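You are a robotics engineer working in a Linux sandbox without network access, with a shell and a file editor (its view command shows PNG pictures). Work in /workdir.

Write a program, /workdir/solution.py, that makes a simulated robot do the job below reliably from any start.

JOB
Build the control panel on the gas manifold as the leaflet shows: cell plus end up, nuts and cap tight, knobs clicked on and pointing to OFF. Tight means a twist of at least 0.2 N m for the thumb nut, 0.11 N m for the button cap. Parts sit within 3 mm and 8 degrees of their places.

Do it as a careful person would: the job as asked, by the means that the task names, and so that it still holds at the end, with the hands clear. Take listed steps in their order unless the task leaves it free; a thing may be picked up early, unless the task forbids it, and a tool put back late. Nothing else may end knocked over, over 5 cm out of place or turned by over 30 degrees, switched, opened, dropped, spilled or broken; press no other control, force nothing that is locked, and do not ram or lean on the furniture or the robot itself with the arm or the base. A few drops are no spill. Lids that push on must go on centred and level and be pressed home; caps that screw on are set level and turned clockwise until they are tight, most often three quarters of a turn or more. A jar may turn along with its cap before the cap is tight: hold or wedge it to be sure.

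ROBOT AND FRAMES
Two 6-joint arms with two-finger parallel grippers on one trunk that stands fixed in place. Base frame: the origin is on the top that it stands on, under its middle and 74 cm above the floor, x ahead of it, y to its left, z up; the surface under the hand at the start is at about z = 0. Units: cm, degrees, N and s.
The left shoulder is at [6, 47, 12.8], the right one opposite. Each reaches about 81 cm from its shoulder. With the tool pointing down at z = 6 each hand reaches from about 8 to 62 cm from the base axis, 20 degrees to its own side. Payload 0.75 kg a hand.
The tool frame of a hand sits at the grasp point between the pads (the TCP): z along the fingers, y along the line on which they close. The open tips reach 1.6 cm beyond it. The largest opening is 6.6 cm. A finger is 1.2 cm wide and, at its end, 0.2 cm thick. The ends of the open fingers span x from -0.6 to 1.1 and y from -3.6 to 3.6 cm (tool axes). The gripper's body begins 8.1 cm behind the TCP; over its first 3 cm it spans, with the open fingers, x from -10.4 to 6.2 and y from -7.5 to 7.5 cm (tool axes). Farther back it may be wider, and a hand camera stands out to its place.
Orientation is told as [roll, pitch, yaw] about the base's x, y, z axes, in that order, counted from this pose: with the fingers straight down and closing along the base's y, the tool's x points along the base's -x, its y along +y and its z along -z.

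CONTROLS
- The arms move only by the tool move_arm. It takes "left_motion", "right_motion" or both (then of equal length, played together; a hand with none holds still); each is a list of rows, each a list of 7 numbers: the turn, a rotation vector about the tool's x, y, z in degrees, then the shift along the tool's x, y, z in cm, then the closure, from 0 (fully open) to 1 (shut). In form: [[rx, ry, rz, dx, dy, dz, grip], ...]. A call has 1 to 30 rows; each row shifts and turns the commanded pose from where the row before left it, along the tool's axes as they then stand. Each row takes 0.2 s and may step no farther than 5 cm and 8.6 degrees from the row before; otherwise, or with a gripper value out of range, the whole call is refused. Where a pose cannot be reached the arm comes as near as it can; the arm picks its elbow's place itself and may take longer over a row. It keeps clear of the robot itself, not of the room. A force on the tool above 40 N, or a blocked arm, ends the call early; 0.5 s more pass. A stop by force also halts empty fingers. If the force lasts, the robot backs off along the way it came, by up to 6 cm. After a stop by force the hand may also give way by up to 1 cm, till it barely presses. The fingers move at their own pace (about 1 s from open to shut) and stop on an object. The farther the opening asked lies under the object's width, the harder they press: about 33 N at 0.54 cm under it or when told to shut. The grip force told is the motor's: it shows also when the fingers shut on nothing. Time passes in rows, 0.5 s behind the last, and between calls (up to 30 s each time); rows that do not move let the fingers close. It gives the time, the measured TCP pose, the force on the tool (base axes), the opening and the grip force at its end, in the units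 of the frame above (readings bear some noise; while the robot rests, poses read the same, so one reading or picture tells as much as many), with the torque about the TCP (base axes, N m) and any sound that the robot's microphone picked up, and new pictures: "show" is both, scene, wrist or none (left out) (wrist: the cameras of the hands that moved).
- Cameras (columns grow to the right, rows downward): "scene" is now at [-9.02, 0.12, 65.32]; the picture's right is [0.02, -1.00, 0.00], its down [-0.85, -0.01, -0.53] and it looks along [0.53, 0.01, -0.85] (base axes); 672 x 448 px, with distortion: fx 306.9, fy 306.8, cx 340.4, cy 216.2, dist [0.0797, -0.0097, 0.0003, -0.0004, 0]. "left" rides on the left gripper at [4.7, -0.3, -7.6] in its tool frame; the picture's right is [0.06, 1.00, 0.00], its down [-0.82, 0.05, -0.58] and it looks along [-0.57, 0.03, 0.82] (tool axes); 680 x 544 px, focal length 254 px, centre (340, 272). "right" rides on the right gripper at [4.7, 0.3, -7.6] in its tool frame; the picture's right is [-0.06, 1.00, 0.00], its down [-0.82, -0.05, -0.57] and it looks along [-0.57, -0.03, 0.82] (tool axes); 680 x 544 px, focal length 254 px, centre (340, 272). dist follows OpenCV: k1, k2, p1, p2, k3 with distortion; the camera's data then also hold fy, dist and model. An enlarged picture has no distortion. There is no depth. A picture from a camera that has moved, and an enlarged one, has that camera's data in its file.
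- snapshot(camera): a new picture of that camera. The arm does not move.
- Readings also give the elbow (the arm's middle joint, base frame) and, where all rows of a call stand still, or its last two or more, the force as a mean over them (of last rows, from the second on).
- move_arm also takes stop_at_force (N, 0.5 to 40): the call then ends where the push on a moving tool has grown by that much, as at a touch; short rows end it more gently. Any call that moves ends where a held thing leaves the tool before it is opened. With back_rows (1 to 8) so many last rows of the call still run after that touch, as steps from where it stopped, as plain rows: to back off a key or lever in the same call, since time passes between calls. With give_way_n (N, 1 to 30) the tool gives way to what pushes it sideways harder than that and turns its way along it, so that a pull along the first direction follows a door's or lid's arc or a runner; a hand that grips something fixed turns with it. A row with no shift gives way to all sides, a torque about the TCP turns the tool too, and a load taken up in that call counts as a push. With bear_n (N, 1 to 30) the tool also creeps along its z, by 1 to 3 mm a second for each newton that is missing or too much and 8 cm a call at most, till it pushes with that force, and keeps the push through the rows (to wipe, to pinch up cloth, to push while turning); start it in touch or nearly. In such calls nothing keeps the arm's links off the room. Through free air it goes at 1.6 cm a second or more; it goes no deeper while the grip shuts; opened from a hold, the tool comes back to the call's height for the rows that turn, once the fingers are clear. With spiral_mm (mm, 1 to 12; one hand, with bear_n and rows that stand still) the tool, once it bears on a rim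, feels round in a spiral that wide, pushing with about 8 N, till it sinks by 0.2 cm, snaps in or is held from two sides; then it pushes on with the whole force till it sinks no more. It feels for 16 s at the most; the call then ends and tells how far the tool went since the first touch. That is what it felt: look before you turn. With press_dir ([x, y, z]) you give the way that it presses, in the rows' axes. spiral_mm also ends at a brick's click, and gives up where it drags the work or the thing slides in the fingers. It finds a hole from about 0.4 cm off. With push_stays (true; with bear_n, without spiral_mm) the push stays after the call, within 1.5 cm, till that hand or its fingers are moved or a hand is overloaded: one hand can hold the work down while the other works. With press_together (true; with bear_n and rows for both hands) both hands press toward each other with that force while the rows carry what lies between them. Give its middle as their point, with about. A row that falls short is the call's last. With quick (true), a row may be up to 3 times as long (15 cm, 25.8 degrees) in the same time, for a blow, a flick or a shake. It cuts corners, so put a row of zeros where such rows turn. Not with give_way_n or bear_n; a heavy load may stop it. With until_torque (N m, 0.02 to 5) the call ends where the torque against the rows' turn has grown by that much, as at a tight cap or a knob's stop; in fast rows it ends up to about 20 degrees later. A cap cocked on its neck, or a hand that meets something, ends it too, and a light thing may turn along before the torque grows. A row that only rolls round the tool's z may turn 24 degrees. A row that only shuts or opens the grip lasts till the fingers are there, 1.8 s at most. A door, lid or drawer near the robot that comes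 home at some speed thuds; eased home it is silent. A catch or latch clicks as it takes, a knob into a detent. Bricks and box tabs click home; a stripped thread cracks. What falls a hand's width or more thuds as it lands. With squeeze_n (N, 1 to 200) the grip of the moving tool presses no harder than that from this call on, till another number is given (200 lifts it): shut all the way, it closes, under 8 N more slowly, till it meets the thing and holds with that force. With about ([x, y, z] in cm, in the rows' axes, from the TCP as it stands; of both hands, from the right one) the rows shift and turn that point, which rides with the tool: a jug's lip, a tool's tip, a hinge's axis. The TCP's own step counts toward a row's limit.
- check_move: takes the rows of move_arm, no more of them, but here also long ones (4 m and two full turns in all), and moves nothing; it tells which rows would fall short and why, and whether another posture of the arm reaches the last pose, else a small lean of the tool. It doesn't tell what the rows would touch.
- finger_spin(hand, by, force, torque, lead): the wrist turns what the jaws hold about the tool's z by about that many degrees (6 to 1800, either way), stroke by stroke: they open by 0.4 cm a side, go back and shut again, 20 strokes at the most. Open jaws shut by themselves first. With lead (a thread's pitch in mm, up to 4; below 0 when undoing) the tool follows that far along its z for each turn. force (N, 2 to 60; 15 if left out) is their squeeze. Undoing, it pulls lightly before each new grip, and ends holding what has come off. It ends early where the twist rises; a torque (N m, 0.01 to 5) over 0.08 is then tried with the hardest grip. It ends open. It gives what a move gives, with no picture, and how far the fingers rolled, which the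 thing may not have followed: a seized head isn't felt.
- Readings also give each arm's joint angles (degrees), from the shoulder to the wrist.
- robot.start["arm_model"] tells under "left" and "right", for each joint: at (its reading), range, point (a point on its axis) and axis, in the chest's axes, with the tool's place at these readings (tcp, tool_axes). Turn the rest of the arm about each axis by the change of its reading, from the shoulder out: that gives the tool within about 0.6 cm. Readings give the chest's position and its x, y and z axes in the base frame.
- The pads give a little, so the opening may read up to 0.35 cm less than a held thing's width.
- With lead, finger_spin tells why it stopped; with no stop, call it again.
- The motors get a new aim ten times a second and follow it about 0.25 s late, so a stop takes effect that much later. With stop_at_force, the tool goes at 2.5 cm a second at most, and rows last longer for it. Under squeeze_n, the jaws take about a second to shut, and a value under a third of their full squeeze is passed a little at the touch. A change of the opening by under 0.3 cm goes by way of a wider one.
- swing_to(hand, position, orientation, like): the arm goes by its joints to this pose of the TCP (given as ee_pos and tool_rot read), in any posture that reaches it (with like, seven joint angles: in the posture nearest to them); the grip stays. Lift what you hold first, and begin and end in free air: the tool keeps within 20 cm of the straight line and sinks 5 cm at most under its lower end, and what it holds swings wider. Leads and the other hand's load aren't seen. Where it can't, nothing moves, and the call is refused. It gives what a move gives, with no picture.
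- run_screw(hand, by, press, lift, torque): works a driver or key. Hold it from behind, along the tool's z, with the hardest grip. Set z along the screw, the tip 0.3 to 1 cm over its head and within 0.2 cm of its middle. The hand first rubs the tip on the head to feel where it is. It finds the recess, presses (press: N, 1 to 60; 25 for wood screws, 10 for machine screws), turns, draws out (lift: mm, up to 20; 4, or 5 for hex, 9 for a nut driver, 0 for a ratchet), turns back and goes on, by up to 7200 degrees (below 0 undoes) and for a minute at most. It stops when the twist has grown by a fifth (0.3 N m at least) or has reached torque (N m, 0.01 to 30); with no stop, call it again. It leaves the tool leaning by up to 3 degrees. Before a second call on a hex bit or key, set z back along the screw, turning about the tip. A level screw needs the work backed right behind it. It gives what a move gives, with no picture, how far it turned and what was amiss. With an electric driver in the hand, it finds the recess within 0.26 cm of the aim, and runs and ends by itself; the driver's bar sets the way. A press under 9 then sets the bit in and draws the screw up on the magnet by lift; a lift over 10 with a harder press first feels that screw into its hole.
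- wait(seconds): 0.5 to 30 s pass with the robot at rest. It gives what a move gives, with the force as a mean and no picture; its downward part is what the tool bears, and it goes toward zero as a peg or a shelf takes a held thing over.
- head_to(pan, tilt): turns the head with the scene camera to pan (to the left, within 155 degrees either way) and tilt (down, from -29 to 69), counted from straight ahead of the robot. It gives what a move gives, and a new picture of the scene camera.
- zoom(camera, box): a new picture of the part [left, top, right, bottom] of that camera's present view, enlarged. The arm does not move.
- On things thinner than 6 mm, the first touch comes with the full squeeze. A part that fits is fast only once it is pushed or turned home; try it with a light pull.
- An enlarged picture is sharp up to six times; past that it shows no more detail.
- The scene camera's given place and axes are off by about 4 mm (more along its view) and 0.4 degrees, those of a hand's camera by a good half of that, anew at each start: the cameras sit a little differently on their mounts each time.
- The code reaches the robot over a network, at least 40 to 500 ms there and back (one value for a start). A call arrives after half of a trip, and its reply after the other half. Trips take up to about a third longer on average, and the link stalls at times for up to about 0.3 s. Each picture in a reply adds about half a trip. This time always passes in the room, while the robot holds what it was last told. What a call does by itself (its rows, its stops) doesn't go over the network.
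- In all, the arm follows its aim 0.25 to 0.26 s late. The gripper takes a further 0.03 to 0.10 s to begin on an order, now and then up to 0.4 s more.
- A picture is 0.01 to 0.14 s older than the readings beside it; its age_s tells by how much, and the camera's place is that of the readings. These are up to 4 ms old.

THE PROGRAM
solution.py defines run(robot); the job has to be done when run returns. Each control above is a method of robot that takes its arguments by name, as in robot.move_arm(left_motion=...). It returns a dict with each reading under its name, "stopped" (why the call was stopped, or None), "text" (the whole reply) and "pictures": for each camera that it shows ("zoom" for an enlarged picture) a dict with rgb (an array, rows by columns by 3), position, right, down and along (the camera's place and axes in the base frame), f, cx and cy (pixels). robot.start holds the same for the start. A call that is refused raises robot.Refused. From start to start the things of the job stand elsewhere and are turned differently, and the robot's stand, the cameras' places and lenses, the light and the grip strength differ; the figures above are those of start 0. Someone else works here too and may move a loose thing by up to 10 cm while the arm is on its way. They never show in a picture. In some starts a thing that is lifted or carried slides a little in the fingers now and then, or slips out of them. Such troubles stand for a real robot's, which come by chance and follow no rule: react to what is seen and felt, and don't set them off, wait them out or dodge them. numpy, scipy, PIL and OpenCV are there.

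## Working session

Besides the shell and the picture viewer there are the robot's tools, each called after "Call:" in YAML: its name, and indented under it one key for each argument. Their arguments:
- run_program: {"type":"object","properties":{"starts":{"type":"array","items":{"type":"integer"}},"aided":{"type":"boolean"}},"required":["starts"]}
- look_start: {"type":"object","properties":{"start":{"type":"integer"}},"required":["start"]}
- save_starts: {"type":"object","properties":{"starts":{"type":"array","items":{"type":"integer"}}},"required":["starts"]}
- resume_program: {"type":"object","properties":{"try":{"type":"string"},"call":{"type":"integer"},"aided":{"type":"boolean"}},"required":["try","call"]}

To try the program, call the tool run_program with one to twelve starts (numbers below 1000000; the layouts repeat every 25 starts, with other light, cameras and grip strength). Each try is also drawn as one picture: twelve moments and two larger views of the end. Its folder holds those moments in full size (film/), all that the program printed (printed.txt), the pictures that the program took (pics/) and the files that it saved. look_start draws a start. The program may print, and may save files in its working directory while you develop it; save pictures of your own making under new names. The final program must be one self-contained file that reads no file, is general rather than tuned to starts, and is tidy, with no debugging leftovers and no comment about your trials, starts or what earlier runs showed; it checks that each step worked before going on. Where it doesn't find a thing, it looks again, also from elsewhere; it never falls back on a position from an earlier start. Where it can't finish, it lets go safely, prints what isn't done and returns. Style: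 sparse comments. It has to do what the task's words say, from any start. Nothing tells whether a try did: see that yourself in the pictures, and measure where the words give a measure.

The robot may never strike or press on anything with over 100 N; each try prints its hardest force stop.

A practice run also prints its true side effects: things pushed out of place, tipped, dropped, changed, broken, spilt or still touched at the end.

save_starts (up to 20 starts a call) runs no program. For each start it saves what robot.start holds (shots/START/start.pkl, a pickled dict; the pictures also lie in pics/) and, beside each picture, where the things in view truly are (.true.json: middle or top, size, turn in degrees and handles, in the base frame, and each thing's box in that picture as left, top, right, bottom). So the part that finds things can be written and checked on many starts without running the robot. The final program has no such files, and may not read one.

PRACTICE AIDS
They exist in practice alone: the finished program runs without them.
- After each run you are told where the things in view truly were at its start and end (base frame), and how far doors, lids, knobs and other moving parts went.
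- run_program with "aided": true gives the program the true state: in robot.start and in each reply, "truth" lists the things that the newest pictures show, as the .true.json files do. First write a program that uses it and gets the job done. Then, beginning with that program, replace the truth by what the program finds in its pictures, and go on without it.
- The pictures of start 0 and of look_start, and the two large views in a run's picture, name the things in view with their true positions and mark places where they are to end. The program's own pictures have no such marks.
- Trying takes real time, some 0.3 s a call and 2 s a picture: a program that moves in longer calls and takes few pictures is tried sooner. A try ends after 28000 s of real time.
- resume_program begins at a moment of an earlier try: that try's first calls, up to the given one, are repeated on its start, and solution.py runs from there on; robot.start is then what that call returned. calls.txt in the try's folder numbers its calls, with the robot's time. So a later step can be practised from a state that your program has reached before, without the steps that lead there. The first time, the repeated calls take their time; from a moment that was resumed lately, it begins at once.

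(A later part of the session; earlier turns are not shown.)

```bash
cd /workdir/dev; cat p90_bench.py
```

```text
# ---------------------------------------------------------------- the bench

FURNITURE = ((LEAFLET, (15.5, 2), (5, 8, 9)), (CARTON, (24, -44), (6, 8, 12)),
             (BOARD, (-8.3, -30.7), (5, 5, 6)), (BLOCK, (10, -27.5), (5, 5, 6)))
CALIBRATION_LOOKS = ((12, 0, 10), (14, -50, 0), (10, 45, 20), (6, 90, 25), (12, 90, 0), (14, 135, 0), (12, 180, 10))
COUNTS = {VALVE: 4, FASCIA: 1, NUT: 2, RING: 4, KNOB: 4, CELL: 1, CAP: 1}
IN_HAND = [0.25, 0.05, 0.2, 1.5, 5, 4]


class Bench:
    """What stands where, and the ways to look at it, take it and put it down."""

    def __init__(self, robot):
        self.robot = robot
        self.setbacks = (Trouble, robot.Refused, ValueError)  # a fit may break down on a bad picture
        self.arms = [Arm(robot, 'left'), Arm(robot, 'right')]
        self.first = robot.start['pictures']['scene']
        self.mat = mat_colour(self.first)
        self.scene_error, self.manifold = np.eye(4), np.eye(4)
        self.furniture, self.loose, self.fitted, self.misjudged, self.vain_hunts = [], [], [], [], []
        self.ground, self.taken_from, self.last_spot = Terrain([(STAND, np.eye(4))]), None, None

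    def assembly(self):
        return Shape(MANIFOLD, *[(thing.kind.shape, thing.T) for thing in self.fitted])

    def terrain(self, without=None):
        items = [(thing.kind.shape, thing.T) for thing in self.loose if thing is not without]
        return Terrain(items + [(thing.kind.shape, self.manifold @ thing.T) for thing in self.fitted], self.ground)

    def over_manifold(self, point, margin):
        return bool((np.abs(apply(inv(self.manifold), point)[:2]) < np.array([3.3, 20.7]) + margin).all())

    def lacking(self, kind):
        return COUNTS[kind] - sum(thing.kind is kind for thing in self.loose + self.fitted)

    def travel(self, arm, goal, speed=18.0):
        """Goes up, across and down, as low as is safe."""
        if not arm.aim_known:
            arm.set_aim()
        terrain, start = self.terrain(), arm.tool
        points = finger_points(round(max(arm.width, OPEN * (1 - arm.closure)), 1))
        if arm.load:
            points = np.r_[points, apply(arm.load.T, arm.load.kind.shape.cloud(0.6))]
        lowest = min(apply(T, points)[:, 2].min() - T[2, 3] for T in (start, goal))
        levels = max(start[2, 3], goal[2, 3], 6 - lowest) + np.array([0, 1, 2, 3.5, 5, 7, 10, -4, -8, -12, 14, 19])
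        y = SHOULDER_Y[arm.side]
        vias = ([], [pose((24, y / 2, 0), goal[:3, :3])], [pose((28, y / 4, 0), T[:3, :3]) for T in (start, goal)])
        for (above, margin), level, via in itertools.product(((2.5, 0.8), (1.5, 0.8), (1, 0.2)), levels, vias):
            way = [arm.raised(T, max(0, level - T[2, 3])) for T in (start, *via, goal)]
            if not all(arm.reaches(T) for T in way[1:]):
                continue
            poses = np.array([forward(arm.side, q) for A, B in zip(way, way[1:]) for q in arm.straight(A, B, 0.8)])
            if terrain.room(poses, points, above).min() >= margin and terrain.room(poses, PALM.cloud(2.0), above).min() > margin:
                first, last = (arm.raised(T, np.clip(level - T[2, 3], 0, 4)) for T in (start, goal))
                bends = [[T] * int(norm(T[:2, 3] - U[:2, 3]) > 0.2) for T, U in ((first, way[0]), (last, way[-1]))]
                return arm.move(*bends[0], *way, *bends[1], goal, speed=speed)
        raise Trouble('there is no free way')

    def park(self, arm):
        goal = pose((27, SHOULDER_Y[arm.side], 24), tool_axes(0))
        if norm(arm.tool[:3, 3] - goal[:3, 3]) > 3:
            self.travel(arm, goal)

    def use(self, arm):
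        for other in self.arms:
            if other is not arm:
                self.park(other)
        return arm

    # ------------------------------------------------------------ looking

    def scene_view(self, around=None, size=0.0):
        """A picture from the head, enlarged to about `size` cm around a point if one is given."""
        if around is None:
            picture = self.robot.snapshot(camera='scene')['pictures']['scene']
        else:
            picture = enlarge(self.robot, 'scene', self.first, apply(inv(camera_of(self.first)), around), size)
        view = View(picture, self.scene_error @ camera_of(picture))
        view.mat = self.mat
        return view

    def scene_tiles(self):
        for arm in self.arms:
            self.park(arm)
        tiles = [self.scene_view((x, y, 0), size) for x, size in ((50, 48), (18, 40)) for y in (29, -29)]
        for view in tiles:
            view.add_cover([(STAND, np.eye(4)), (self.assembly(), self.manifold)] + self.furniture)
        return tiles

    def hand_view(self, arm, around=None, size=0.0, without=None, panel=True):
        view = arm.shoot(around, size)
        view.add_cover([(thing.kind.shape, thing.T) for thing in self.loose if thing is not without]
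                       + self.furniture + [(self.assembly(), self.manifold)] * panel)
        return view

    def overviews(self, point):
        yield self.scene_view()
        yield self.scene_view(point, 50)
        for arm, yaw in zip(self.arms, (-45, 45)):
            self.travel(self.use(arm), arm.looking_at(point, yaw, 15, 34))
            yield arm.shoot()

    def set_up(self):
        """Finds the manifold and the furniture, and calibrates both arms on the manifold."""
        for arm in self.arms:
            self.park(arm)
        whole, middle = self.scene_view(), flat_pose(36, 0)
        fits = (find_fixed(view, MANIFOLD, middle, (14, 14, 12)) for view in self.overviews(middle[:3, 3]))
        guess = next((fit.T for fit in fits if fit.share > 0.7), None)
        if guess is None:
            raise Trouble('the manifold is not to be seen')
        self.furniture = [(shape, find_fixed(whole, shape, guess @ flat_pose(*near), spans).T)
                          for shape, near, spans in FURNITURE]
        self.ground = Terrain([(STAND, np.eye(4)), (MANIFOLD, guess), (WALL, guess)] + self.furniture)
        calibration = Calibration(self.arms, guess)
        for arm, s in zip(self.arms, (1, -1)):
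            fingers_seen = False
            for y, yaw, lean in CALIBRATION_LOOKS:
                if not fingers_seen:
                    fingers_seen = calibration.see_fingers(arm, arm.shoot(apply(arm.tool, Z), 8))
                point = apply(calibration.manifold, (0, s * y, 3))
                goal = arm.looking_at(point, -s * yaw, lean, 22)
                if arm.reaches(goal, 3):
                    self.travel(self.use(arm), goal)
                    calibration.see_manifold(arm, arm.shoot(point, 30), MANIFOLD)
            self.note('calibrated', None, None, arm.side, fingers_seen, calibration.count(arm), arm.offsets)
            if calibration.count(arm) < 3:
                raise Trouble(f'the {arm.side} arm could not be calibrated')
        self.manifold = calibration.manifold
        self.scene_error = self.manifold @ inv(find_fixed(whole, MANIFOLD, self.manifold, (2, 2, 3)).T)
        self.furniture = [(shape, self.scene_error @ T) for shape, T in self.furniture]
        self.ground = Terrain([(STAND, np.eye(4)), (MANIFOLD, self.manifold), (WALL, self.manifold)] + self.furniture)

    def survey(self):
        """Finds the loose parts from the head; those that it misses stay where they were last seen."""
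        tiles, before = self.scene_tiles(), self.loose
        self.loose = [thing for thing in before if thing.studied]
        if self.lacking(FASCIA):
            self.admit([find_fascia(self.scene_view(), tiles)], 1.1)
        for view in tiles:
            view.add_cover([(thing.kind.shape, thing.T) for thing in self.loose])
        parts = find_parts(tiles, [kind for kind in COUNTS if kind is not FASCIA])
        self.admit([thing for thing in parts if self.ground.height[self.ground.cells(thing.middle)] < 0.5], 1.1)
        self.admit([Thing(thing.kind, thing.T, 1.0) for thing in before], 0)

    def admit(self, things, least):
        for thing in things:
            others = self.loose + [other for other in self.misjudged if other.kind is thing.kind]
            if (thing.score > least and self.lacking(thing.kind) > 0
                    and all(norm(thing.middle - other.middle) > 2 for other in others)):
                self.loose.append(thing)

    def look_round(self, point, distance, count):
        """Brings a hand in turn to poses that look at the point from well apart, and yields its arm."""
        terrain, assembly = self.terrain(), self.assembly()
        near = apply(inv(self.manifold), grid(pose(point + Z), [1, 1, 1, 0, 0, 0], [1] * 6)[:, :3, 3])
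        options = []
        for arm in self.arms:
            goals = np.array([arm.looking_at(point, yaw, lean, d) for yaw in range(0, 360, 20)
                              for lean in (0, 12, 24) for d in (distance, distance + 5)])
            eyes = (goals @ arm.mount)[:, :3, 3]
            free = (terrain.room(goals, finger_points(OPEN), 2) > 1) & (terrain.room(goals, PALM.cloud(2.0), 2.5) > 1)
            hidden = np.array([assembly.hides(near, eye).mean() for eye in apply(inv(self.manifold), eyes)])
            costs = np.where(free, strain(arm.side, goals) + 8 * hidden + 0.2 * norm(eyes - point, axis=1), np.inf)
            options.append((np.isfinite(costs).sum(), arm, goals, costs, unit(eyes - point)))
        _, arm, goals, costs, sights = max(options, key=lambda option: option[0])
        for _ in range(count):
            best = costs.argmin()
            if np.isfinite(costs[best]):
                arm.closure = 0.0
                self.travel(self.use(arm), goals[best])
                yield arm
                costs += 8 * np.exp(-(norm(sights - sights[best], axis=1) / 0.6) ** 2)

    def locate(self, kind, point):
        """Studies a spot from several sides, and gives the part that lies there, if any."""
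        size = 2 * kind.radius + 11
        views = [self.hand_view(arm, point, size) for arm in self.look_round(point, max(20, size / 1.7), 3)]
        if not views:
            return None
        places = [self.manifold @ T for step in STEPS if step.kind is kind for T in step.places]
        thing = find_anyhow(views, kind, point, [T for T in places if norm((T[:3, 3] - point)[:2]) < 4.5])
        for view in views:
            self.note('locate', view, [(kind.shape, thing.T)], kind.name, round(thing.score, 2), thing.middle, thing.T[2, :3], round(thing.floor, 2))
        known = [other.middle for other in self.loose] + [apply(self.manifold, other.middle)
                                                          for other in self.fitted if other.kind is kind]
        if thing.score < 1.1 or any(norm(thing.middle - middle) < 0.9 for middle in known):
            return None
        self.loose.append(thing)
        return thing

    def leads(self, kind):
        """Spots where a lost part may lie, the likeliest first."""
        terrain = self.terrain()

        def spots(view):
            return [terrain.hit(view.eye, view.ray(uv)) for uv in patches(view, kind)] if kind is not FASCIA else []

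        def spots_near(point):
            return [spot for arm in self.look_round(np.array(point), 27, 1) for spot in spots(self.hand_view(arm))]

        if self.last_spot is not None:
            yield from sorted(spots_near(self.last_spot), key=lambda spot: norm(spot - self.last_spot))[:2]
            yield self.last_spot
        for view in self.scene_tiles():
            view.add_cover([(thing.kind.shape, thing.T) for thing in self.loose])
            yield from spots(view)
        for side in (1, -1):
            for x, y in ((45, 10), (25, 10), (25, 32), (50, 30), (45, 52)):
                yield from spots_near((x, side * y, 0.0))
        yield from apply(self.manifold, [(0, y, 4) for y in np.linspace(-17, 17, 6)])

    def hunt(self, kind):
        tried = []
        for spot in self.leads(kind):
            if all(norm(spot[:2] - other[:2]) > 3 for other in tried):
                tried.append(spot)
                if self.locate(kind, spot) and self.lacking(kind) <= 0:
                    return
        self.misjudged.clear()
        self.vain_hunts.append(kind)

    def look_again(self, arm, thing, afresh=False):
        """Corrects a loose part's pose and tells whether it is there; afresh, it may rest in any way near its place."""
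        kind, span = thing.kind, 1.5 if afresh else 0.4
        view = self.hand_view(arm, thing.middle, 2 * (kind.radius + span) + 2, thing)
        guesses = [thing.T]
        if afresh and kind is FASCIA:
            guesses += [thing.T @ flat_pose(0, y, 0, yaw) for y in range(-9, 10, 3) for yaw in (0, 180)]
        elif afresh and not thing.studied:
            guesses += resting_poses(kind, *thing.middle[:2])
        found = identify(view, kind, guesses, span, [1, 1, 0.3, 0.01, 0.01, 10])
        self.note('look', view, [(kind.shape, found.T)], kind.name, round(found.score, 2), gap(found.T, thing.T))
        if found.score + 0.2 * (not found.upright) < (1.2 if afresh and not thing.studied else 0.95):
            return False
        if not (kind.turns and (kind is not KNOB or found.upright)) and angle_between(thing.T[:3, 2], found.T[:3, 2]) < 30:
            found.T[:3, :3] = swing(thing.T[:3, 2], found.T[:3, 2]) @ thing.T[:3, :3]
        thing.T = found.T
        return True

    def look_in_hand(self, arm, needed=True):
        """Corrects the held part's pose in the tool's frame."""
        load, kind = arm.load, arm.load.kind
        view = arm.shoot(apply(arm.tool, load.middle), 2 * kind.radius + 5)
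        view.add_cover([(self.assembly(), self.manifold)])
        view = view.seen_from(view.tool)
        fit = settle(view, kind, load.T, IN_HAND, 0.35)
        if fit.share < 0.75:
            pads = pose(1.2 * Z)
            tilted = [pads @ pose(R=turn(a * Y)) @ inv(pads) @ load.T
                      for a in np.linspace(-1, 1, 19) * min(72, 120 / kind.radius)]
            starts = [search(view, kind.shape, grid(T, [1, 0, 1, 0, 0, 0], [0.1] * 6), 8, kind.radius / 12)[0] for T in tilted]
            fit = max([fit] + [settle(view, kind, T, IN_HAND, 0.25) for T in starts],
                      key=lambda f: f.share + agreement(view, kind, f.T) + 0.08 * (f is fit))
        self.note('hand', view, [(kind.shape, fit.T)], round(fit.share, 2), gap(fit.T, load.T), arm.width)
        if fit.share > 0.5:
            load.T = fit.T
        elif needed:
            raise Trouble(f'the {kind.name} does not sit well in the hand')

    # ------------------------------------------------------------ taking and putting down

    def give_up_on(self, thing, reason):
        self.loose.remove(thing)
        self.misjudged.append(thing)
        self.last_spot = thing.middle
        raise Trouble(reason)

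    def grip(self, arm, thing, grasp):
        """Takes hold of the part. Gives False if it lies otherwise than was planned for."""
        planned, name = thing.T @ grasp.T, thing.kind.name
        arm.closure = 1 - grasp.opening / OPEN
        self.travel(arm, arm.raised(planned, 6.5))
        arm.set_aim()
        if not self.look_again(arm, thing, afresh=True):
            self.give_up_on(thing, f'the {name} is not where it was')
        change = gap(thing.T @ grasp.T, planned)
        if norm(change[:3]) > 1.2 or norm(change[3:]) > 12:
            return False
        arm.move(arm.raised(thing.T @ grasp.T, 5), arm.raised(thing.T @ grasp.T, 2.2), speed=8, stop_at_force=16)
        if not self.look_again(arm, thing):
            self.give_up_on(thing, f'the {name} is not where it was')
        goal = thing.T @ grasp.T
        arm.move(goal, speed=4, stop_at_force=14)
        arm.trim(goal, 1.3 * Z)
        for _ in range(6):
            if arm.miss(goal, 1.3 * Z)[2] < -0.2 and arm.force[2] < 6:
                arm.creep(-0.15 * Z, arm.miss(goal, 1.3 * Z), 1.3 * Z)
        arm.set_width(0)
        self.note('grip', None, None, inv(goal)[:3, :3] @ arm.miss(goal, 1.3 * Z)[:3], arm.width, arm.reply[arm.side + '_gripper_force'], arm.force)
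        if grasp.makeshift and 0.4 < arm.width < grasp.opening - 0.4:
            grasp = Grasp(grasp.T, arm.width + 0.12, True)
        if not arm.holds(grasp):
            self.give_up_on(thing, f'the grip missed the {name}')
        held = inv(arm.tool) @ thing.T
        arm.load = Thing(thing.kind, shifted(held, -apply(held @ grasp.T, 1.2 * Z)[1] * Y))
        arm.grasp, self.taken_from = grasp, thing
        self.loose.remove(thing)
        return True

    def costs_for_load(self, arm, poses, lean_cost):
        """What it costs the hand to bring the held part to each of the poses."""
        grasp, terrain = arm.grasp, self.terrain()
        slid = gap(arm.load.T, inv(grasp.T))
        if norm(slid[:3]) > 0.6 or norm(slid[3:]) > 7:
            grasp = Grasp(inv(arm.load.T), grasp.width)
        return np.array([grasp_costs(terrain, T, [grasp], lean_cost)[self.arms.index(arm), 0] for T in poses])

    def lower(self, arm, place, steer_to, floor, force):
        """Lowers the held part in steps till it bears, strays or is `floor` over the place, steering it down to `steer_to`."""
        first, pauses = gap(place, arm.tool @ arm.load.T), 0
        for _ in range(45):
            miss = gap(place, arm.tool @ arm.load.T)
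            if -miss[2] < floor or arm.force[2] > force or norm((miss - first)[:2]) > 0.7:
                break
            steering = -miss[2] > steer_to and arm.force[2] < 3.3
            pause = steering and -miss[2] < steer_to + 0.45 and norm(miss[:2]) > 0.05 and pauses < 5
            pauses += pause
            arm.creep(-0.25 * Z * (not pause), 0.75 * miss * (1, 1, 0, 0, 0, 1) * steering, arm.load.T[:3, 3])
            self.note('   step', None, None, gap(arm.tool @ arm.load.T, place), arm.force, pause)
        self.note('lowered', None, None, -miss, arm.force, _, pauses)

    def let_go(self, arm):
        arm.relax()
        arm.set_width(arm.grasp.opening)
        arm.load = None
        arm.move(arm.raised(arm.tool, 4), speed=6)

    def set_down(self, arm, stop=None):
        """Puts the held part on the table: at the stop, or else where that is easiest."""
        load, taken = arm.load, self.taken_from
        if stop is None or not np.isfinite(self.costs_for_load(arm, [stop], 0.5)[0]):
            stops = [taken.T] * int(taken.floor < 0.6 or load.kind is FASCIA)
            stops += table_poses(self.terrain(), taken, STOPS) if load.kind is not FASCIA else []
            ways = np.array([norm(T[:2, 3] - arm.tool[:2, 3]) for T in stops])
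            stop = stops[(self.costs_for_load(arm, stops, 0.5) + 0.03 * ways).argmin()]
        self.travel(arm, arm.raised(stop @ inv(load.T), 1.5), speed=14)
        self.look_in_hand(arm, needed=False)
        goal = shifted(stop @ inv(load.T), 0.7 * Z)
        arm.move(goal, speed=4)
        arm.trim(goal, load.T[:3, 3], side=0.4, height=0.4, tilt=1.0, spin=3)
        self.lower(arm, stop, np.inf, -0.9, 4.5)
        thing = Thing(load.kind, pose((*(arm.tool @ load.T)[:2, 3], stop[2, 3]), stop[:3, :3]), 9)
        self.loose.append(thing)
        self.let_go(arm)
        if not self.look_again(arm, thing, afresh=True):
            self.give_up_on(thing, f'the {load.kind.name} did not stay where it was put')

    def free_hand(self, arm):
        """Puts down what the hand still holds, and lifts it clear."""
        if arm.load and arm.holds(arm.grasp):
            try:
                arm.move(arm.raised(arm.tool, 2), speed=5)
                self.set_down(arm)
            except self.setbacks as trouble:
                print(f'Setback while putting down: {trouble}.')
                self.note('TROUBLE setting down', None, None, trouble)
                if arm.load:
                    self.touch_down(arm)
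        arm.load = None
        arm.set_width(min(OPEN, arm.width + 1.2))
        arm.follow(arm.path([arm.raised(arm.tool, 4)], 5))

    def touch_down(self, arm):
        """Lowers the held part onto whatever is under it."""
        height = Thing(arm.load.kind, arm.tool @ arm.load.T).floor
        arm.follow(arm.path([shifted(arm.tool, -height * Z)], 2.5), stop_at_force=10)
```

```bash
cd /workdir/dev; cat p95_job.py
```

```text
# ---------------------------------------------------------------- the job

TRIES_PER_PART = 9
KNOB_ON_STEM = 0.9


class Job(Bench):
    def __init__(self, robot):
        super().__init__(robot)
        self.tries, self.picks, self.handled, self.finished = 0, [], None, None

    def open_places(self, step):
        return [T for T in step.places
                if not any(thing.kind is step.kind and norm(thing.T[:3, 3] - T[:3, 3]) < 1 for thing in self.fitted)]

    def sites(self, step):
        """The step's open places, turned in all the ways that the part may sit."""
        return np.array([T @ flat_pose(0, 0, 0, yaw) for T in self.open_places(step)
                         for yaw in range(0, 1 if step.kind.turns else 360, 30)])

    def goals(self, step):
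        return shifted(self.manifold, max(0, step.floor) * Z) @ self.sites(step)

    def site_under(self, step, T, height):
        """The open place that a part at T sits on, at most so high over it, or None."""
        for site in self.open_places(step):
            local = inv(self.manifold @ site) @ T
            tilt = norm(turn_of(local)) if step.kind in (VALVE, FASCIA) else angle_between(local[:3, 2], Z)
            if norm(local[:2, 3]) < 0.3 and local[2, 3] < height and tilt < 8:
                return site
        return None

    def in_the_way(self, thing):
        """Whether the part lies on the manifold, or the finished panel would leave no good way to take it."""
        if thing.kind is FASCIA or thing.score >= 9 or not self.over_manifold(thing.middle, 8):
            return False
        return self.over_manifold(thing.middle, 0) or grasp_costs(self.finished, thing.T, grasps_for(thing, False), 0.5).min() > 4

    def next_leg(self, step):
        """The part to move next and the way: first any that is in the way, last any that hems in the one needed."""
        urgent = sorted(filter(self.in_the_way, self.loose), key=lambda thing: (thing.floor < 0.6, thing.kind is not step.kind))
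        needed = sorted((thing for thing in self.loose if thing.kind is step.kind), key=lambda thing: -thing.score)
        hemming = [thing for thing in self.loose if any(0 < norm(thing.middle - other.middle) < 7 for other in needed)]
        for thing in urgent + needed + hemming:
            own = next(other for other in STEPS if other.kind is thing.kind)
            direct = own is step and (thing.upright or thing.kind is not KNOB)
            if self.open_places(own) and (direct or thing.kind is not FASCIA):
                leg = plan(self.terrain(thing), thing, self.goals(own), own.lean_cost, self.picks, direct)
                if leg:
                    return thing, leg
        for thing in needed:
            if not thing.studied:
                self.give_up_on(thing, f'the {step.kind.name} cannot be taken as it seems to lie')
        raise Trouble(f'no {step.kind.name} ' + ('can be taken' if needed else 'is in sight'))

    def sight_site(self, arm, site, kind, T):
        """A view of a place on the manifold, with a part at T in or over it, and the fit of that place."""
        guess = self.manifold @ site
        view = self.hand_view(arm, apply(guess, Z), max(12, 3 * kind.radius), panel=False)
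        cover, view.cover = view.cover, view.cover + [(kind.shape, T)]
        shape, scale = Shape((self.assembly(), inv(site))), view.scale_at(guess[:3, 3])
        start = search(view, shape, grid(guess, [0.35, 0.35, 0, 0, 0, 0], [0.05] * 6), 3, 0.15)[0]
        fit = refine([view], shape, start, [0.2, 0.2, 0.1, 0.3, 0.3, 0.4], max(3, 0.12 * scale), 0.12, guess)
        self.note('site', view, [(shape, fit.T)], round(fit.share, 2), gap(fit.T, guess))
        view.cover = cover + [(shape, fit.T)]
        return view, fit

    def sight_mouth(self, arm, place):
        """Fits the cell's place anew from the tube's mouth, right under the held cell."""
        view = arm.shoot(apply(place, MOUTH_HEIGHT * Z), 6.5)
        view.add_cover([(CELL.shape, arm.tool @ arm.load.T)])
        fit = refine([view], MOUTH, place, [0.2, 0.2, 0.001, 0.01, 0.01, 0.01], 10, 0.05)
        self.note('mouth', view, [(MOUTH, fit.T), (CELL.shape, arm.tool @ arm.load.T)], round(fit.share, 2), gap(fit.T, place))
        return fit

    def line_up(self, arm, step, site):
        """Brings the held part close over its place, and gives the place as seen."""
        load = arm.load
        tool = self.manifold @ site @ inv(load.T)
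        aside = -8 * self.manifold[:3, 0] if load.kind is FASCIA else -(load.kind.radius + 0.8) * unit(tool[:3, 0] * (1, 1, 0))
        clear = self.assembly().cloud(0.6)[:, 2].max() + 2.2 - site[2, 3]
        for way in (aside, 1.7 * aside):
            self.travel(arm, arm.raised(shifted(tool, way), clear), speed=14)
            arm.set_aim()
            self.look_in_hand(arm)
            _, seen = self.sight_site(arm, site, load.kind, arm.tool @ load.T)
            if seen.share >= 0.4:
                break
        else:
            raise Trouble('the manifold does not look as it should')
        goal = arm.raised(seen.T @ inv(load.T), clear)
        arm.move(goal, speed=5)
        arm.trim(goal, load.T[:3, 3], side=0.3, height=1.2, tilt=3, spin=0.6 if load.kind is FASCIA else 3)
        arm.move(shifted(seen.T @ inv(load.T), step.hover * Z), speed=4, stop_at_force=16)
        if load.kind is CELL:
            seen = self.sight_mouth(arm, seen.T)
        else:
            self.look_in_hand(arm)
        goal = shifted(seen.T @ inv(load.T), step.hover * Z)
        self.note('hover', None, None, arm.miss(goal, load.T[:3, 3]), arm.force)
        arm.trim(goal, load.T[:3, 3], side=0.1, height=0.45, spin=0.2 if load.kind is FASCIA else 1.0)
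        return seen.T

    def height_over(self, arm, seen):
        """The held part's height over its place; infinite if it is off to the side or askew."""
        self.look_in_hand(arm, needed=False)
        miss = gap(arm.tool @ arm.load.T, seen)
        return miss[2] if norm(miss[:2]) < 0.5 and norm(miss[3:5]) < 12 else np.inf

    def press_home(self, arm, step, seen):
        """Lowers the held part into its place, and tells whether it went in."""
        arm.heard.clear()
        self.lower(arm, seen, step.entry, step.floor, step.push)
        height = self.height_over(arm, seen)
        if step.kind is KNOB:
            if not arm.clicked and KNOB_ON_STEM < height < step.entry + 0.15:
                arm.relax()
                arm.feel_for_hole(step.push, 3)
                height = self.height_over(arm, seen)
                self.note('felt', None, None, gap(arm.tool @ arm.load.T, seen), arm.heard, arm.force)
            if not arm.clicked and height < KNOB_ON_STEM:
                self.lower(arm, seen, np.inf, step.floor, 19)
                height = self.height_over(arm, seen)
        elif step.kind is not CELL and step.home < height < np.inf:
            arm.feel_for_hole(step.push, 3)
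            self.lower(arm, seen, np.inf, step.floor, step.push)
            height = self.height_over(arm, seen)
        self.note('inserted', None, None, step.kind.name, gap(arm.tool @ arm.load.T, seen), arm.heard)
        arm.relax()
        self.note('relaxed', None, None, round(height, 2), gap(arm.tool @ arm.load.T, seen), arm.force)
        return arm.clicked or not arm.popped and max(height, gap(arm.tool @ arm.load.T, seen)[2] - 0.5) < step.home

    def insert(self, arm, step):
        """Puts the held part into the open place that suits the hand best; gives that place, and the same as seen."""
        goals = self.goals(step)
        costs = self.costs_for_load(arm, goals, min(step.lean_cost, 20))
        for thing in self.loose:
            costs[norm(goals[:, :2, 3] - thing.middle[:2], axis=1) < 3] = np.inf
        if step.thread:
            costs += arm.joints_for(goals @ inv(arm.load.T))[:, 5] / 150
        if not np.isfinite(costs.min()):
            raise Trouble(f'the {step.kind.name} cannot be put in as it is held')
        site = self.sites(step)[costs.argmin()]
        for _ in range(3):
            seen = self.line_up(arm, step, site)
            if step.thread and angle_between(arm.load.T[:3, 2], -Z) > 6:
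                raise Trouble(f'the {step.kind.name} has slid in the hand')
            if self.press_home(arm, step, seen):
                return site, seen
            arm.move(arm.raised(arm.tool, step.hover + 0.3 - gap(arm.tool @ arm.load.T, seen)[2]), speed=3)
        raise Trouble(f'the {step.kind.name} does not go in')

    def tighten(self, arm, step, seen):
        """Screws the held part down stroke by stroke, and tightens it with the hardest grip."""
        (torque, strokes), borne = step.thread, np.inf
        load, arm.load = arm.load, None
        for stroke in range(2 * strokes):
            resists = (arm.roll(150 - arm.aim[5], 15, until_torque=0.12 if stroke else 0.25)
                       or arm.twist > 0.16 or stroke >= strokes)
            self.note('stroke', None, None, stroke, round(arm.q[5]), round(arm.twist, 2), bool(resists), apply(arm.tool, Z) - seen[:3, 3], arm.width)
            arm.set_width(arm.grasp.width + 0.9)
            arm.roll((-60 if resists else -150) - arm.aim[5], 23)
            upright = swing(arm.tool[:3, 2], -seen[:3, 2]) @ arm.tool[:3, :3]
            arm.trim(pose(apply(seen, (arm.grasp.T[2, 3] + 0.2) * Z), upright), Z, side=0.1, tilt=1.5, spin=10)
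            arm.set_width(0, 200 if resists else 15)
            if not arm.holds(arm.grasp):
                break
            if resists and (borne := self.wrench(arm, torque)) > torque + 0.13:
                return
        if borne < 0.12 and arm.holds(arm.grasp):
            arm.load = load
            raise Trouble(f'the {step.kind.name} has missed its thread')
        raise Trouble(f'the {step.kind.name} does not get tight')

    def wrench(self, arm, torque):
        """Turns on in small steps, and gives the twist that was borne; the wrist's friction shows in it."""
        borne, last = 0.0, 0.0
        for angle in range(0, 75, 3):
            arm.roll(3, 4)
            borne, last = max(borne, min(last, arm.twist)), arm.twist
            if borne > torque + 0.22 or angle > 20 and borne < 0.12:
                break
        self.note('wrench', None, None, angle + 3, round(borne, 2), arm.heard)
        return borne

    def seen_in_place(self, arm, kind, site):
        view, seen = self.sight_site(arm, site, kind, self.manifold @ site)
        fits = [settle(view, kind, shifted(seen.T, h * Z), [0.1, 0.1, 0.4, 1, 1, 5 * kind.turns], 0.25) for h in (0, 0.4)]
        fit = max(fits, key=lambda f: f.share)
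        miss = gap(fit.T, seen.T)
        self.note('fitted', view, [(kind.shape, fit.T)], kind.name, round(fit.share, 2), miss)
        down = miss[2] < (0.7 if arm.clicked or kind in (NUT, CAP) else 0.4)
        square = norm(miss[3:]) < 7 and not (kind is KNOB and abs(miss[5]) > 3.3 + 0.7 * self.tries)
        return fit.share > 0.55 and norm(miss[:2]) < 0.3 and down and square

    def check_fitted(self, arm, step, site):
        """Makes sure that the part sits in its place: from where the hand is, or else from other sides."""
        self.last_spot = apply(self.manifold @ site, step.kind.middle)
        if arm.popped:
            raise Trouble(f'the {step.kind.name} has come unclicked')
        arms = itertools.chain([arm], self.look_round(self.last_spot, max(17, 1.2 * step.kind.radius), 2))
        if not any(self.seen_in_place(arm, step.kind, site) for arm in arms):
            raise Trouble(f'the {step.kind.name} is not in its place')
        self.fitted.append(Thing(step.kind, site))

    def advance(self, step):
        """Takes a part one leg on its way."""
        self.last_spot = None
        for thing in self.loose if step.kind is not KNOB and not step.thread else ():
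            site = self.site_under(step, thing.T, 0.3) if thing.kind is step.kind else None
            if site is not None:
                self.loose.remove(thing)
                return self.fitted.append(Thing(step.kind, site))
        thing, leg = self.next_leg(step)
        arm = self.use(self.arms[leg.hand])
        self.note('PLAN', None, None, thing.kind.name, arm.side, thing.middle, round(thing.T[2, 2], 1), '->', None if leg.stop is None else (leg.stop[:3, 3], round(leg.stop[2, 2], 1)), 'width', leg.grasp.width, 'lean %.0f' % angle_between((thing.T @ leg.grasp.T)[:3, 2], -Z))
        thing.score += 1
        self.handled = thing.kind
        self.picks.append((leg.hand, thing.T @ leg.grasp.T))
        if not self.grip(arm, thing, leg.grasp):
            return self.picks.pop()
        site = self.site_under(step, thing.T, step.entry - 0.3) if thing.kind is step.kind else None
        if site is not None:
            seen = pose((*thing.T[:2, 3], site[2, 3]), swing(thing.T[:3, 2], Z) @ thing.T[:3, :3])
            if step.kind is KNOB:
                seen[:3, :3] = self.manifold[:3, :3]
                arm.trim(seen @ inv(arm.load.T), arm.load.T[:3, 3], side=0.3, height=9, tilt=9)
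        if site is None or not self.press_home(arm, step, seen):
            arm.move(arm.raised(arm.tool, 2.0), speed=6)
            self.look_in_hand(arm, needed=leg.stop is None)
            if leg.stop is not None:
                return self.set_down(arm, leg.stop)
            site, seen = self.insert(arm, step)
        if step.thread:
            self.tighten(arm, step, seen)
        self.let_go(arm)
        self.check_fitted(arm, step, site)

    def get_ready(self):
        """Frees the hands and takes stock."""
        self.withdraw()
        if self.finished is None:
            self.set_up()
            parts = [(step.kind.shape, self.manifold @ T) for step in STEPS for T in step.places]
            self.finished = Terrain(parts, self.ground)
        if (self.handled and self.lacking(self.handled) > 0
                and self.last_spot is not None and self.over_manifold(self.last_spot, 2)):
            self.locate(self.handled, self.last_spot)
        self.survey()
        for kind in COUNTS:
            if self.lacking(kind) > 0 and self.vain_hunts.count(kind) < 3:
                self.hunt(kind)

    def withdraw(self):
        for arm in sorted(self.arms, key=lambda arm: abs(arm.tool[1, 3] - SHOULDER_Y[arm.side]), reverse=True):
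            if arm.load or arm.tool[2, 3] < 20:
                self.last_spot = self.terrain().hit(apply(arm.tool, (0, 0, -8)), -Z) if self.last_spot is None else self.last_spot
                self.free_hand(arm)
            self.park(arm)

    def build(self, ready=False):
        for step in STEPS:
            self.tries = 0
            while left := len(self.open_places(step)):
                if self.tries >= TRIES_PER_PART + 2 * (step is STEPS[0]):
                    return
                try:
                    if not ready:
                        self.get_ready()
                    ready = True
                    self.advance(step)
                except self.setbacks as trouble:
                    print(f'Setback: {trouble}.')
                    self.note('TROUBLE', None, None, trouble, traceback.format_exc()[-700:] if isinstance(trouble, ValueError) else '')
                    ready = False
                self.tries += 1
                if len(self.open_places(step)) < left:
                    self.tries, self.picks = 0, []

    def finish(self):
        for _ in range(3):
            try:
                self.withdraw()
                break
            except self.setbacks as trouble:
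                print(f'Setback while withdrawing: {trouble}.')
        left = [f'{len(self.open_places(step))} x {step.kind.name}' for step in STEPS if self.open_places(step)]
        print('Not fitted: ' + ', '.join(left) + '.' if left else 'The panel is built.')


def run(robot):
    job = Job(robot)
    job.build()
    job.finish()
```

```bash
cd /workdir/dev; cat p3_parts.py p5_kin.py; cat e10.py; cat mk.sh
```

```text
# ---------------------------------------------------------------- the parts
# The manifold's frame lies on the mat under its middle, x to the rear (OFF), y to the gas inlet.

SEATS = (13.6, 6.8, 0.0, -6.8)
STUDS = (18.65, -18.65)
TUBE = -13.33
PLATE_TOP, RAIL_TOP, POST_TOP, TUBE_TOP, STUD_TOP = 0.8, 2.96, 5.18, 6.52, 6.76


def manifold_shape():
    bodies = [box(-3.32, 3.32, -20.68, 20.68, 0, PLATE_TOP, bevel=0.1),
              box(-1.2, 1.2, -9.15, 16.0, PLATE_TOP, RAIL_TOP, bevel=0.06, foot=True),
              (Lathe([(1.075, 2.18), (1.075, TUBE_TOP)], bore=0.75, foot=False), flat_pose(0, TUBE)),
              (Lathe([(1.27, PLATE_TOP), (1.27, 2.18)]), flat_pose(0, TUBE))]
    for y in SEATS:
        bodies += [Mark((0, y, RAIL_TOP), 0.48),
                   box(-1.68, -1.37, y - 0.98, y + 0.98, PLATE_TOP, 4.15, bevel=0.05, foot=True),
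                   box(1.62, 2.26, y + 0.61, y + 0.95, PLATE_TOP, 4.3, bevel=0.05),
                   box(1.62, 2.26, y - 0.95, y - 0.61, PLATE_TOP, 4.3, bevel=0.05)]
    a = np.radians(np.arange(6) * 60)
    for y in STUDS:
        bodies += [Prism(np.c_[0.8 * np.cos(a), y + 0.8 * np.sin(a)], PLATE_TOP, POST_TOP, foot=True),
                   (Lathe([(0.29, POST_TOP), (0.29, STUD_TOP - 0.12), (0.2, STUD_TOP)], foot=False), flat_pose(0, y))]
    return Shape(*bodies)


MANIFOLD = manifold_shape()
FASCIA_TOP = 5.38
MOUTH_HEIGHT = 4.32
MOUTH = Shape(Lathe([(1.075, 3.4), (1.075, MOUTH_HEIGHT)], bore=0.75, foot=False))
LEAFLET = Shape((box(0, 0.3, -21.2, 21.2, 0, 30, foot=True), pose(R=turn(30 * Y))))
CARTON = Shape(box(0, 10, -11, 11, 0, 12.2, foot=True))
WALL = Shape(box(37.5, 42, -80, 80, 69.8, 70))
BOARD = Shape(box(-6.5, 6.5, -6, 6, 0, 1.6), *[Mark((x, y, 1.6), 0.48) for x in (-3.6, 3.6) for y in (-3.25, 3.25)])
BLOCK = Shape(box(-2, 2, -2, 2, 0, 2.2, foot=True), Mark((0, 0, 2.2), 0.75))
STAND = Shape((Lathe([(5.6, 0), (5.6, 3)]), np.eye(4)), (Lathe([(3.0, 0), (3.0, 42)]), pose(R=turn(-6 * Y))),
              *[(Lathe(profile), flat_pose(6, y)) for y in (47, -47)
                for profile in ([(11.5, 0), (11.5, 2)], [(8, 0), (7.5, 15)])])


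class Grip:
    """A way to hold a part: the point between the pads, their line (None: any across z), the width, the tips' depth.

    A makeshift grip serves only to move the part on the table; one by the corner has the tips' lowest corners at that point.
    """

    def __init__(self, centre, axis, width, depth, makeshift=False, by_corner=False):
        self.centre, self.axis, self.width, self.depth = centre, axis, width, depth
        self.makeshift, self.by_corner = makeshift, by_corner


class Kind:
    """A kind of part, upright on its frame's origin, with x along its nozzle or pointer."""

    def __init__(self, name, colour, body, trim, size, grips, rests, turns=False, ribs=0.0):
        self.name, self.colour, self.grips, self.turns, self.ribs = name, colour, grips, turns, ribs
        self.body, self.trim, self.shape = body, trim, Shape(body, trim)
        self.radius, self.height = size
        self.middle = self.height / 2 * Z
        self.rests = [np.eye(4)] + [self.laid(turn(vector)) for vector in rests]

    def laid(self, R):
        """The pose in which the part, turned by R, touches the table under its middle."""
        return pose(-R @ self.middle * (1, 1, 0) - Z * (self.shape.cloud(0.1) @ R[2]).min(), R)


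VALVE_BRASS = Shape(box(-1.185, 1.185, -1.185, 1.185, 0.86, 3.03, bevel=0.15, foot=True),
                    Lathe([(0.32, 0), (0.445, 0.15), (0.445, 0.86)]), Lathe([(0.745, 3.03), (0.745, 3.67), (0.57, 3.85)]),
                    (Lathe([(0.49, 1.2), (0.49, 2.28), (0.27, 2.56)]), pose(1.9 * Z, turn(90 * Y))))
VALVE = Kind('valve', 'brass', VALVE_BRASS, Shape(Lathe([(0.39, 3.85), (0.39, 5.17)], foot=False, flat=-0.2)), (2.6, 5.2),
             [Grip(2.0 * Z, Y, 2.4, 0.45), Grip(0.7 * X + 1.9 * Z, X, 3.8, 0.6), Grip(2.6 * Z, Z, 5.2, 0.45, True),
              Grip(4.5 * Z, None, 0.7, 0.45, True), Grip(3.45 * Z, None, 1.49, 0.3, True), Grip(0.3 * Z, None, 0.9, 0.45, True)],
             [-90 * Y, 90 * X, -90 * X], turns=True)
CHANNEL = Shape(box(-3, 3, -20.4, 20.4, 1.65, 1.8),
                *[Hull(list(itertools.product((2.85 * s, 2.98 * s), (-20.38, 20.38), (0.02, 1.7)))) for s in (1, -1)],
                *[Wire((3 * s, -20.4, 0), (3 * s, 20.4, 0), 0.4) for s in (1, -1)])
FASCIA = Kind('fascia', 'steel', CHANNEL,
              Shape(Mark((0, TUBE, 1.8), 1.16), *[Mark((0, y, 1.8), 0.82 if y in SEATS else 0.35) for y in SEATS + STUDS]),
              (20.6, 1.8), [Grip(y * Y + Z, X, 6.0, 0.4) for y in (0, -2, 2, -4, 4)], [], turns=True)
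NUT = Kind('thumb nut', 'blue', Shape(Lathe([(1.27, 0.5), (1.27, 1.66)]), Lathe([(0.76, 0), (0.76, 0.5)])),
           Shape(Mark((0, 0, 1.66), 0.327), Mark((0, 0, 0), 0.327, facing=-1)), (1.3, 1.7),
           [Grip(1.1 * Z, None, 2.5, 0.7), Grip(1.1 * Z, None, 2.5, 0.0, True), Grip(0.83 * Z, Z, 1.66, 0.3, True)],
           [180 * Y, 90 * Y], ribs=0.05)
RING = Kind('dial ring', 'steel',
            Shape(Lathe([(2.4, 0), (2.4, 0.24)], bore=2.3, rim=False),
                  Lathe([(2.354, 0.24), (2.354, 1.18)], bore=2.055, foot=False)),
            Shape(Mark((0, 0, 0.2), 0.835), Mark((0, 0, 0), 0.835, facing=-1)), (2.4, 1.2),
            [Grip(0.65 * Z, None, 4.8, 0.3), Grip(0.6 * Z, None, 4.8, 0.0, True)], [180 * Y, 90 * Y])
KNOB = Kind('knob', 'black',
            Shape(Lathe([(1.89, 0), (1.89, 0.51), (1.8, 0.72)], creases=0),
                  Lathe([(1.8, 0.72), (1.717, 2.47), (1.59, 2.6)], foot=False, creases=0)),
            Shape(Mark((0, 0, 2.6), outline=[(0.28, -0.148), (1.6, -0.148), (1.6, 0.148), (0.28, 0.148)])), (1.9, 2.6),
            [Grip(1.8 * Z, None, 3.5, 0.35), Grip(1.3 * Z, Z, 2.6, 0.3, True)], [180 * Y, 94 * Y], turns=True)
CELL = Kind('cell', 'brass', Shape(Lathe([(0.708, 0.28), (0.708, 3.74)], creases=1)),
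            Shape(Lathe([(0.708, 3.74), (0.708, 4.62)], foot=False, creases=1),
                  Lathe([(0.66, 4.62), (0.65, 4.83)], foot=False, creases=1),
                  Lathe([(0.257, 4.83), (0.257, 4.98)]), Hull(list(itertools.product((-0.45, 0.45), (-0.45, 0.45), (0, 0.3))))),
            (0.72, 5.0),
            [Grip(4.1 * Z, None, 1.42, 0.2), Grip(3.9 * Z, None, 1.42, 0.05), Grip(2.5 * Z, Z, 5.0, 0.3, True)], [90 * Y])
CAP = Kind('button cap', 'red', Shape(Lathe([(1.58, 0), (1.58, 1.9), (1.43, 2.04)])),
           Shape(Lathe([(0.79, 2.04), (0.79, 2.31)])), (1.6, 2.35),
           [Grip(1.1 * Z, None, 3.15, 0.45), Grip(1.15 * Z, Z, 2.3, 0.3, True), Grip(1.95 * Z, None, 1.58, 0.0, True, True)],
           [180 * Y, 90 * Y], ribs=0.05)


class Thing:
    """A part and its pose; it is `studied` if that was found from several sides."""

    def __init__(self, kind, T, score=0.0, studied=False):
        self.kind, self.T, self.score, self.studied = kind, T, score, studied

    @property
    def middle(self):
        return apply(self.T, self.kind.middle)

    @property
    def floor(self):
        return apply(self.T, self.kind.shape.cloud(0.2))[:, 2].min()

    @property
    def upright(self):
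        return bool(self.T[2, 2] > 0.85)


class Step:
    """A step of the leaflet.

    Heights count from the part's place: at `hover` it is still clear, at `entry` it meets its guides, under `home` it is in,
    and it is not lowered past `floor`. A thread is the twist asked for and the strokes that it takes.
    """

    def __init__(self, kind, places, hover, entry, home, push, lean_cost, floor=-0.5, thread=None):
        self.kind, self.places = kind, [flat_pose(0, y, z) for y, z in places]
        self.hover, self.entry, self.home, self.floor = hover, entry, home, floor
        self.push, self.lean_cost, self.thread = push, lean_cost, thread


STEPS = (Step(VALVE, [(y, 2.1) for y in SEATS], 2.0, 1.2, 0.3, 10, 1.5),
         Step(FASCIA, [(0, FASCIA_TOP - FASCIA.height)], 2.7, 1.9, 0.3, 7, 4),
         Step(NUT, [(y, FASCIA_TOP) for y in STUDS], 2.2, 1.4, 0.9, 6, 1e4, thread=(0.2, 8)),
         Step(RING, [(y, FASCIA_TOP) for y in SEATS], 2.6, 0.7, 0.3, 6, 1.5),
         Step(KNOB, [(y, 5.98) for y in SEATS], 2.1, 1.35, 0.3, 12, 3),
         Step(CELL, [(TUBE, 2.2)], 5.1, 4.35, 1.7, 7, 20, floor=1.15),
         Step(CAP, [(TUBE, 5.65)], 2.2, 1.3, 0.75, 6, 1e4, thread=(0.11, 4)))


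# ---------------------------------------------------------------- kinematics
# Joints: waist, shoulder, elbow, forearm roll, wrist pitch, wrist roll.

SHOULDER_Y = {'left': 47.0, 'right': -47.0}
UPPER_ARM, FOREARM, HAND = 30.594, 30.0, 19.97
JOINT_AXES = (Z, Y, Y, Z, Y, Z)
LINKS = (0, UPPER_ARM, 0, FOREARM, 0, HAND)
LOWER = np.array([-170, -80, 7, -100, 14, -168])
UPPER = np.array([170, 79, 160, 100, 123, 168])


def shoulder(side):
    return np.array([6.0, SHOULDER_Y[side], 12.8])


def joint_frames(side, q):
    """The frame after each joint, then the tool's."""
    frames, T = [], pose(shoulder(side))
    for axis, c, s, length in zip(JOINT_AXES, np.cos(np.radians(q)), np.sin(np.radians(q)), LINKS):
        R = [[c, -s, 0], [s, c, 0], [0, 0, 1]] if axis[2] else [[c, 0, s], [0, 1, 0], [-s, 0, c]]
        frames.append(T @ pose(R=R))
        T = frames[-1] @ pose(length * Z)
    return frames + [T]


def forward(side, q):
    return joint_frames(side, q)[-1]


def inverse(side, T):
    """Joint angles, elbow up, for one pose or many; the elbow reads zero where a pose is out of reach."""
    w = T[..., :3, 3] - HAND * T[..., :3, 2] - shoulder(side)
    d = norm(w, axis=-1)
    bend = np.pi - np.arccos(np.clip((UPPER_ARM ** 2 + FOREARM ** 2 - d * d) / (2 * UPPER_ARM * FOREARM), -1, 1))
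    lift = np.arccos(w[..., 2] / d) - np.arctan2(FOREARM * np.sin(bend), UPPER_ARM + FOREARM * np.cos(bend))
    waist = np.arctan2(w[..., 1], w[..., 0])
    cw, sw, cp, sp = np.cos(waist), np.sin(waist), np.cos(lift + bend), np.sin(lift + bend)
    rows = [cw * cp, sw * cp, -sp, -sw, cw, 0 * d, cw * sp, sw * sp, cp]
    W = np.stack(rows, -1).reshape(T[..., :3, :3].shape) @ T[..., :3, :3]
    angles = [waist, lift, bend, np.arctan2(W[..., 1, 2], W[..., 0, 2]),
              np.arccos(np.clip(W[..., 2, 2], -1, 1)), np.arctan2(W[..., 2, 1], -W[..., 2, 0])]
    return np.degrees(np.stack(angles, -1))


def jacobian(side, q):
    """The tool's shift (cm) and turn (radians) for a radian at each joint."""
    frames = joint_frames(side, q)
    axes = np.array([F[:3, :3] @ a for F, a in zip(frames, JOINT_AXES)])
    arms = frames[-1][:3, 3] - np.array([F[:3, 3] for F in frames[:-1]])
    return np.c_[np.cross(axes, arms), axes].T


def read_pose(reply, side):
    R = Rotation.from_euler('xyz', reply[side + '_tool_rot'], degrees=True).as_matrix() @ DOWN
    return pose(reply[side + '_ee_pos'], R)


def long_row(side,a,b):
    step=inv(forward(side,a))@forward(side,b); return [*map(float,turn_of(step)),*map(float,step[:3,3]),0.4]
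def run(robot):
    B=begin(robot,Job); B.get_ready(); arm=B.arms[1]; arm.set_aim()
    rng=np.random.default_rng(int(abs(B.manifold[0,3])*1e6)%100000); data=[]
    far=[t for t in B.loose if t.kind is VALVE and t.middle[0]>62]
    sw=Arm.set_width
    def set_width(a,width,squeeze=200):
        if width==0: B.note('before',a.shoot(apply(a.tool,1.3*Z),9),[(VALVE.shape,far[0].T)],a.force)
        sw(a,width,squeeze)
        if width==0: B.note('after',a.shoot(apply(a.tool,1.3*Z),9),[],a.width)
    Arm.set_width=set_width
    B.next_leg=lambda step:(far[0],plan(B.terrain(far[0]),far[0],B.goals(step),1.5,[]))
    try: B.advance(STEPS[0])
    except Trouble as e: log('TROUBLE',e); print(e)
    B.withdraw(); arm.set_aim()
    while len(data)<130:
        r,a=rng.uniform(10,21),np.radians(rng.uniform(-30,100))
        R=tool_axes(rng.uniform(0,360),rng.uniform(-50,50))
        T=pose(shoulder('right')*(1,1,0)+(r*np.cos(a),r*np.sin(a),rng.uniform(1.5,4)),R)
        if not np.isfinite(strain('right',T[None])[0]): continue
        near=norm(apply(T,PALM.cloud(2.0))[:,:2]-shoulder('right')[:2],axis=1).min()
        if not 7<near<13.5: continue
        q,up=inverse('right',T),inverse('right',shifted(T,6*Z))
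        try: rep=robot.check_move(right_motion=[long_row('right',arm.aim,up),long_row('right',up,q)])
        except robot.Refused as e: rep={'refused':str(e)}
        data.append((T,{k:v for k,v in rep.items() if k!='pictures'}))
    save('probe',data)
#!/bin/sh
# usage: mk.sh extra files...
cd /workdir/dev; cat p[0-9]*.py "$@" > ../solution.py; python3 -m py_compile ../solution.py; date
```

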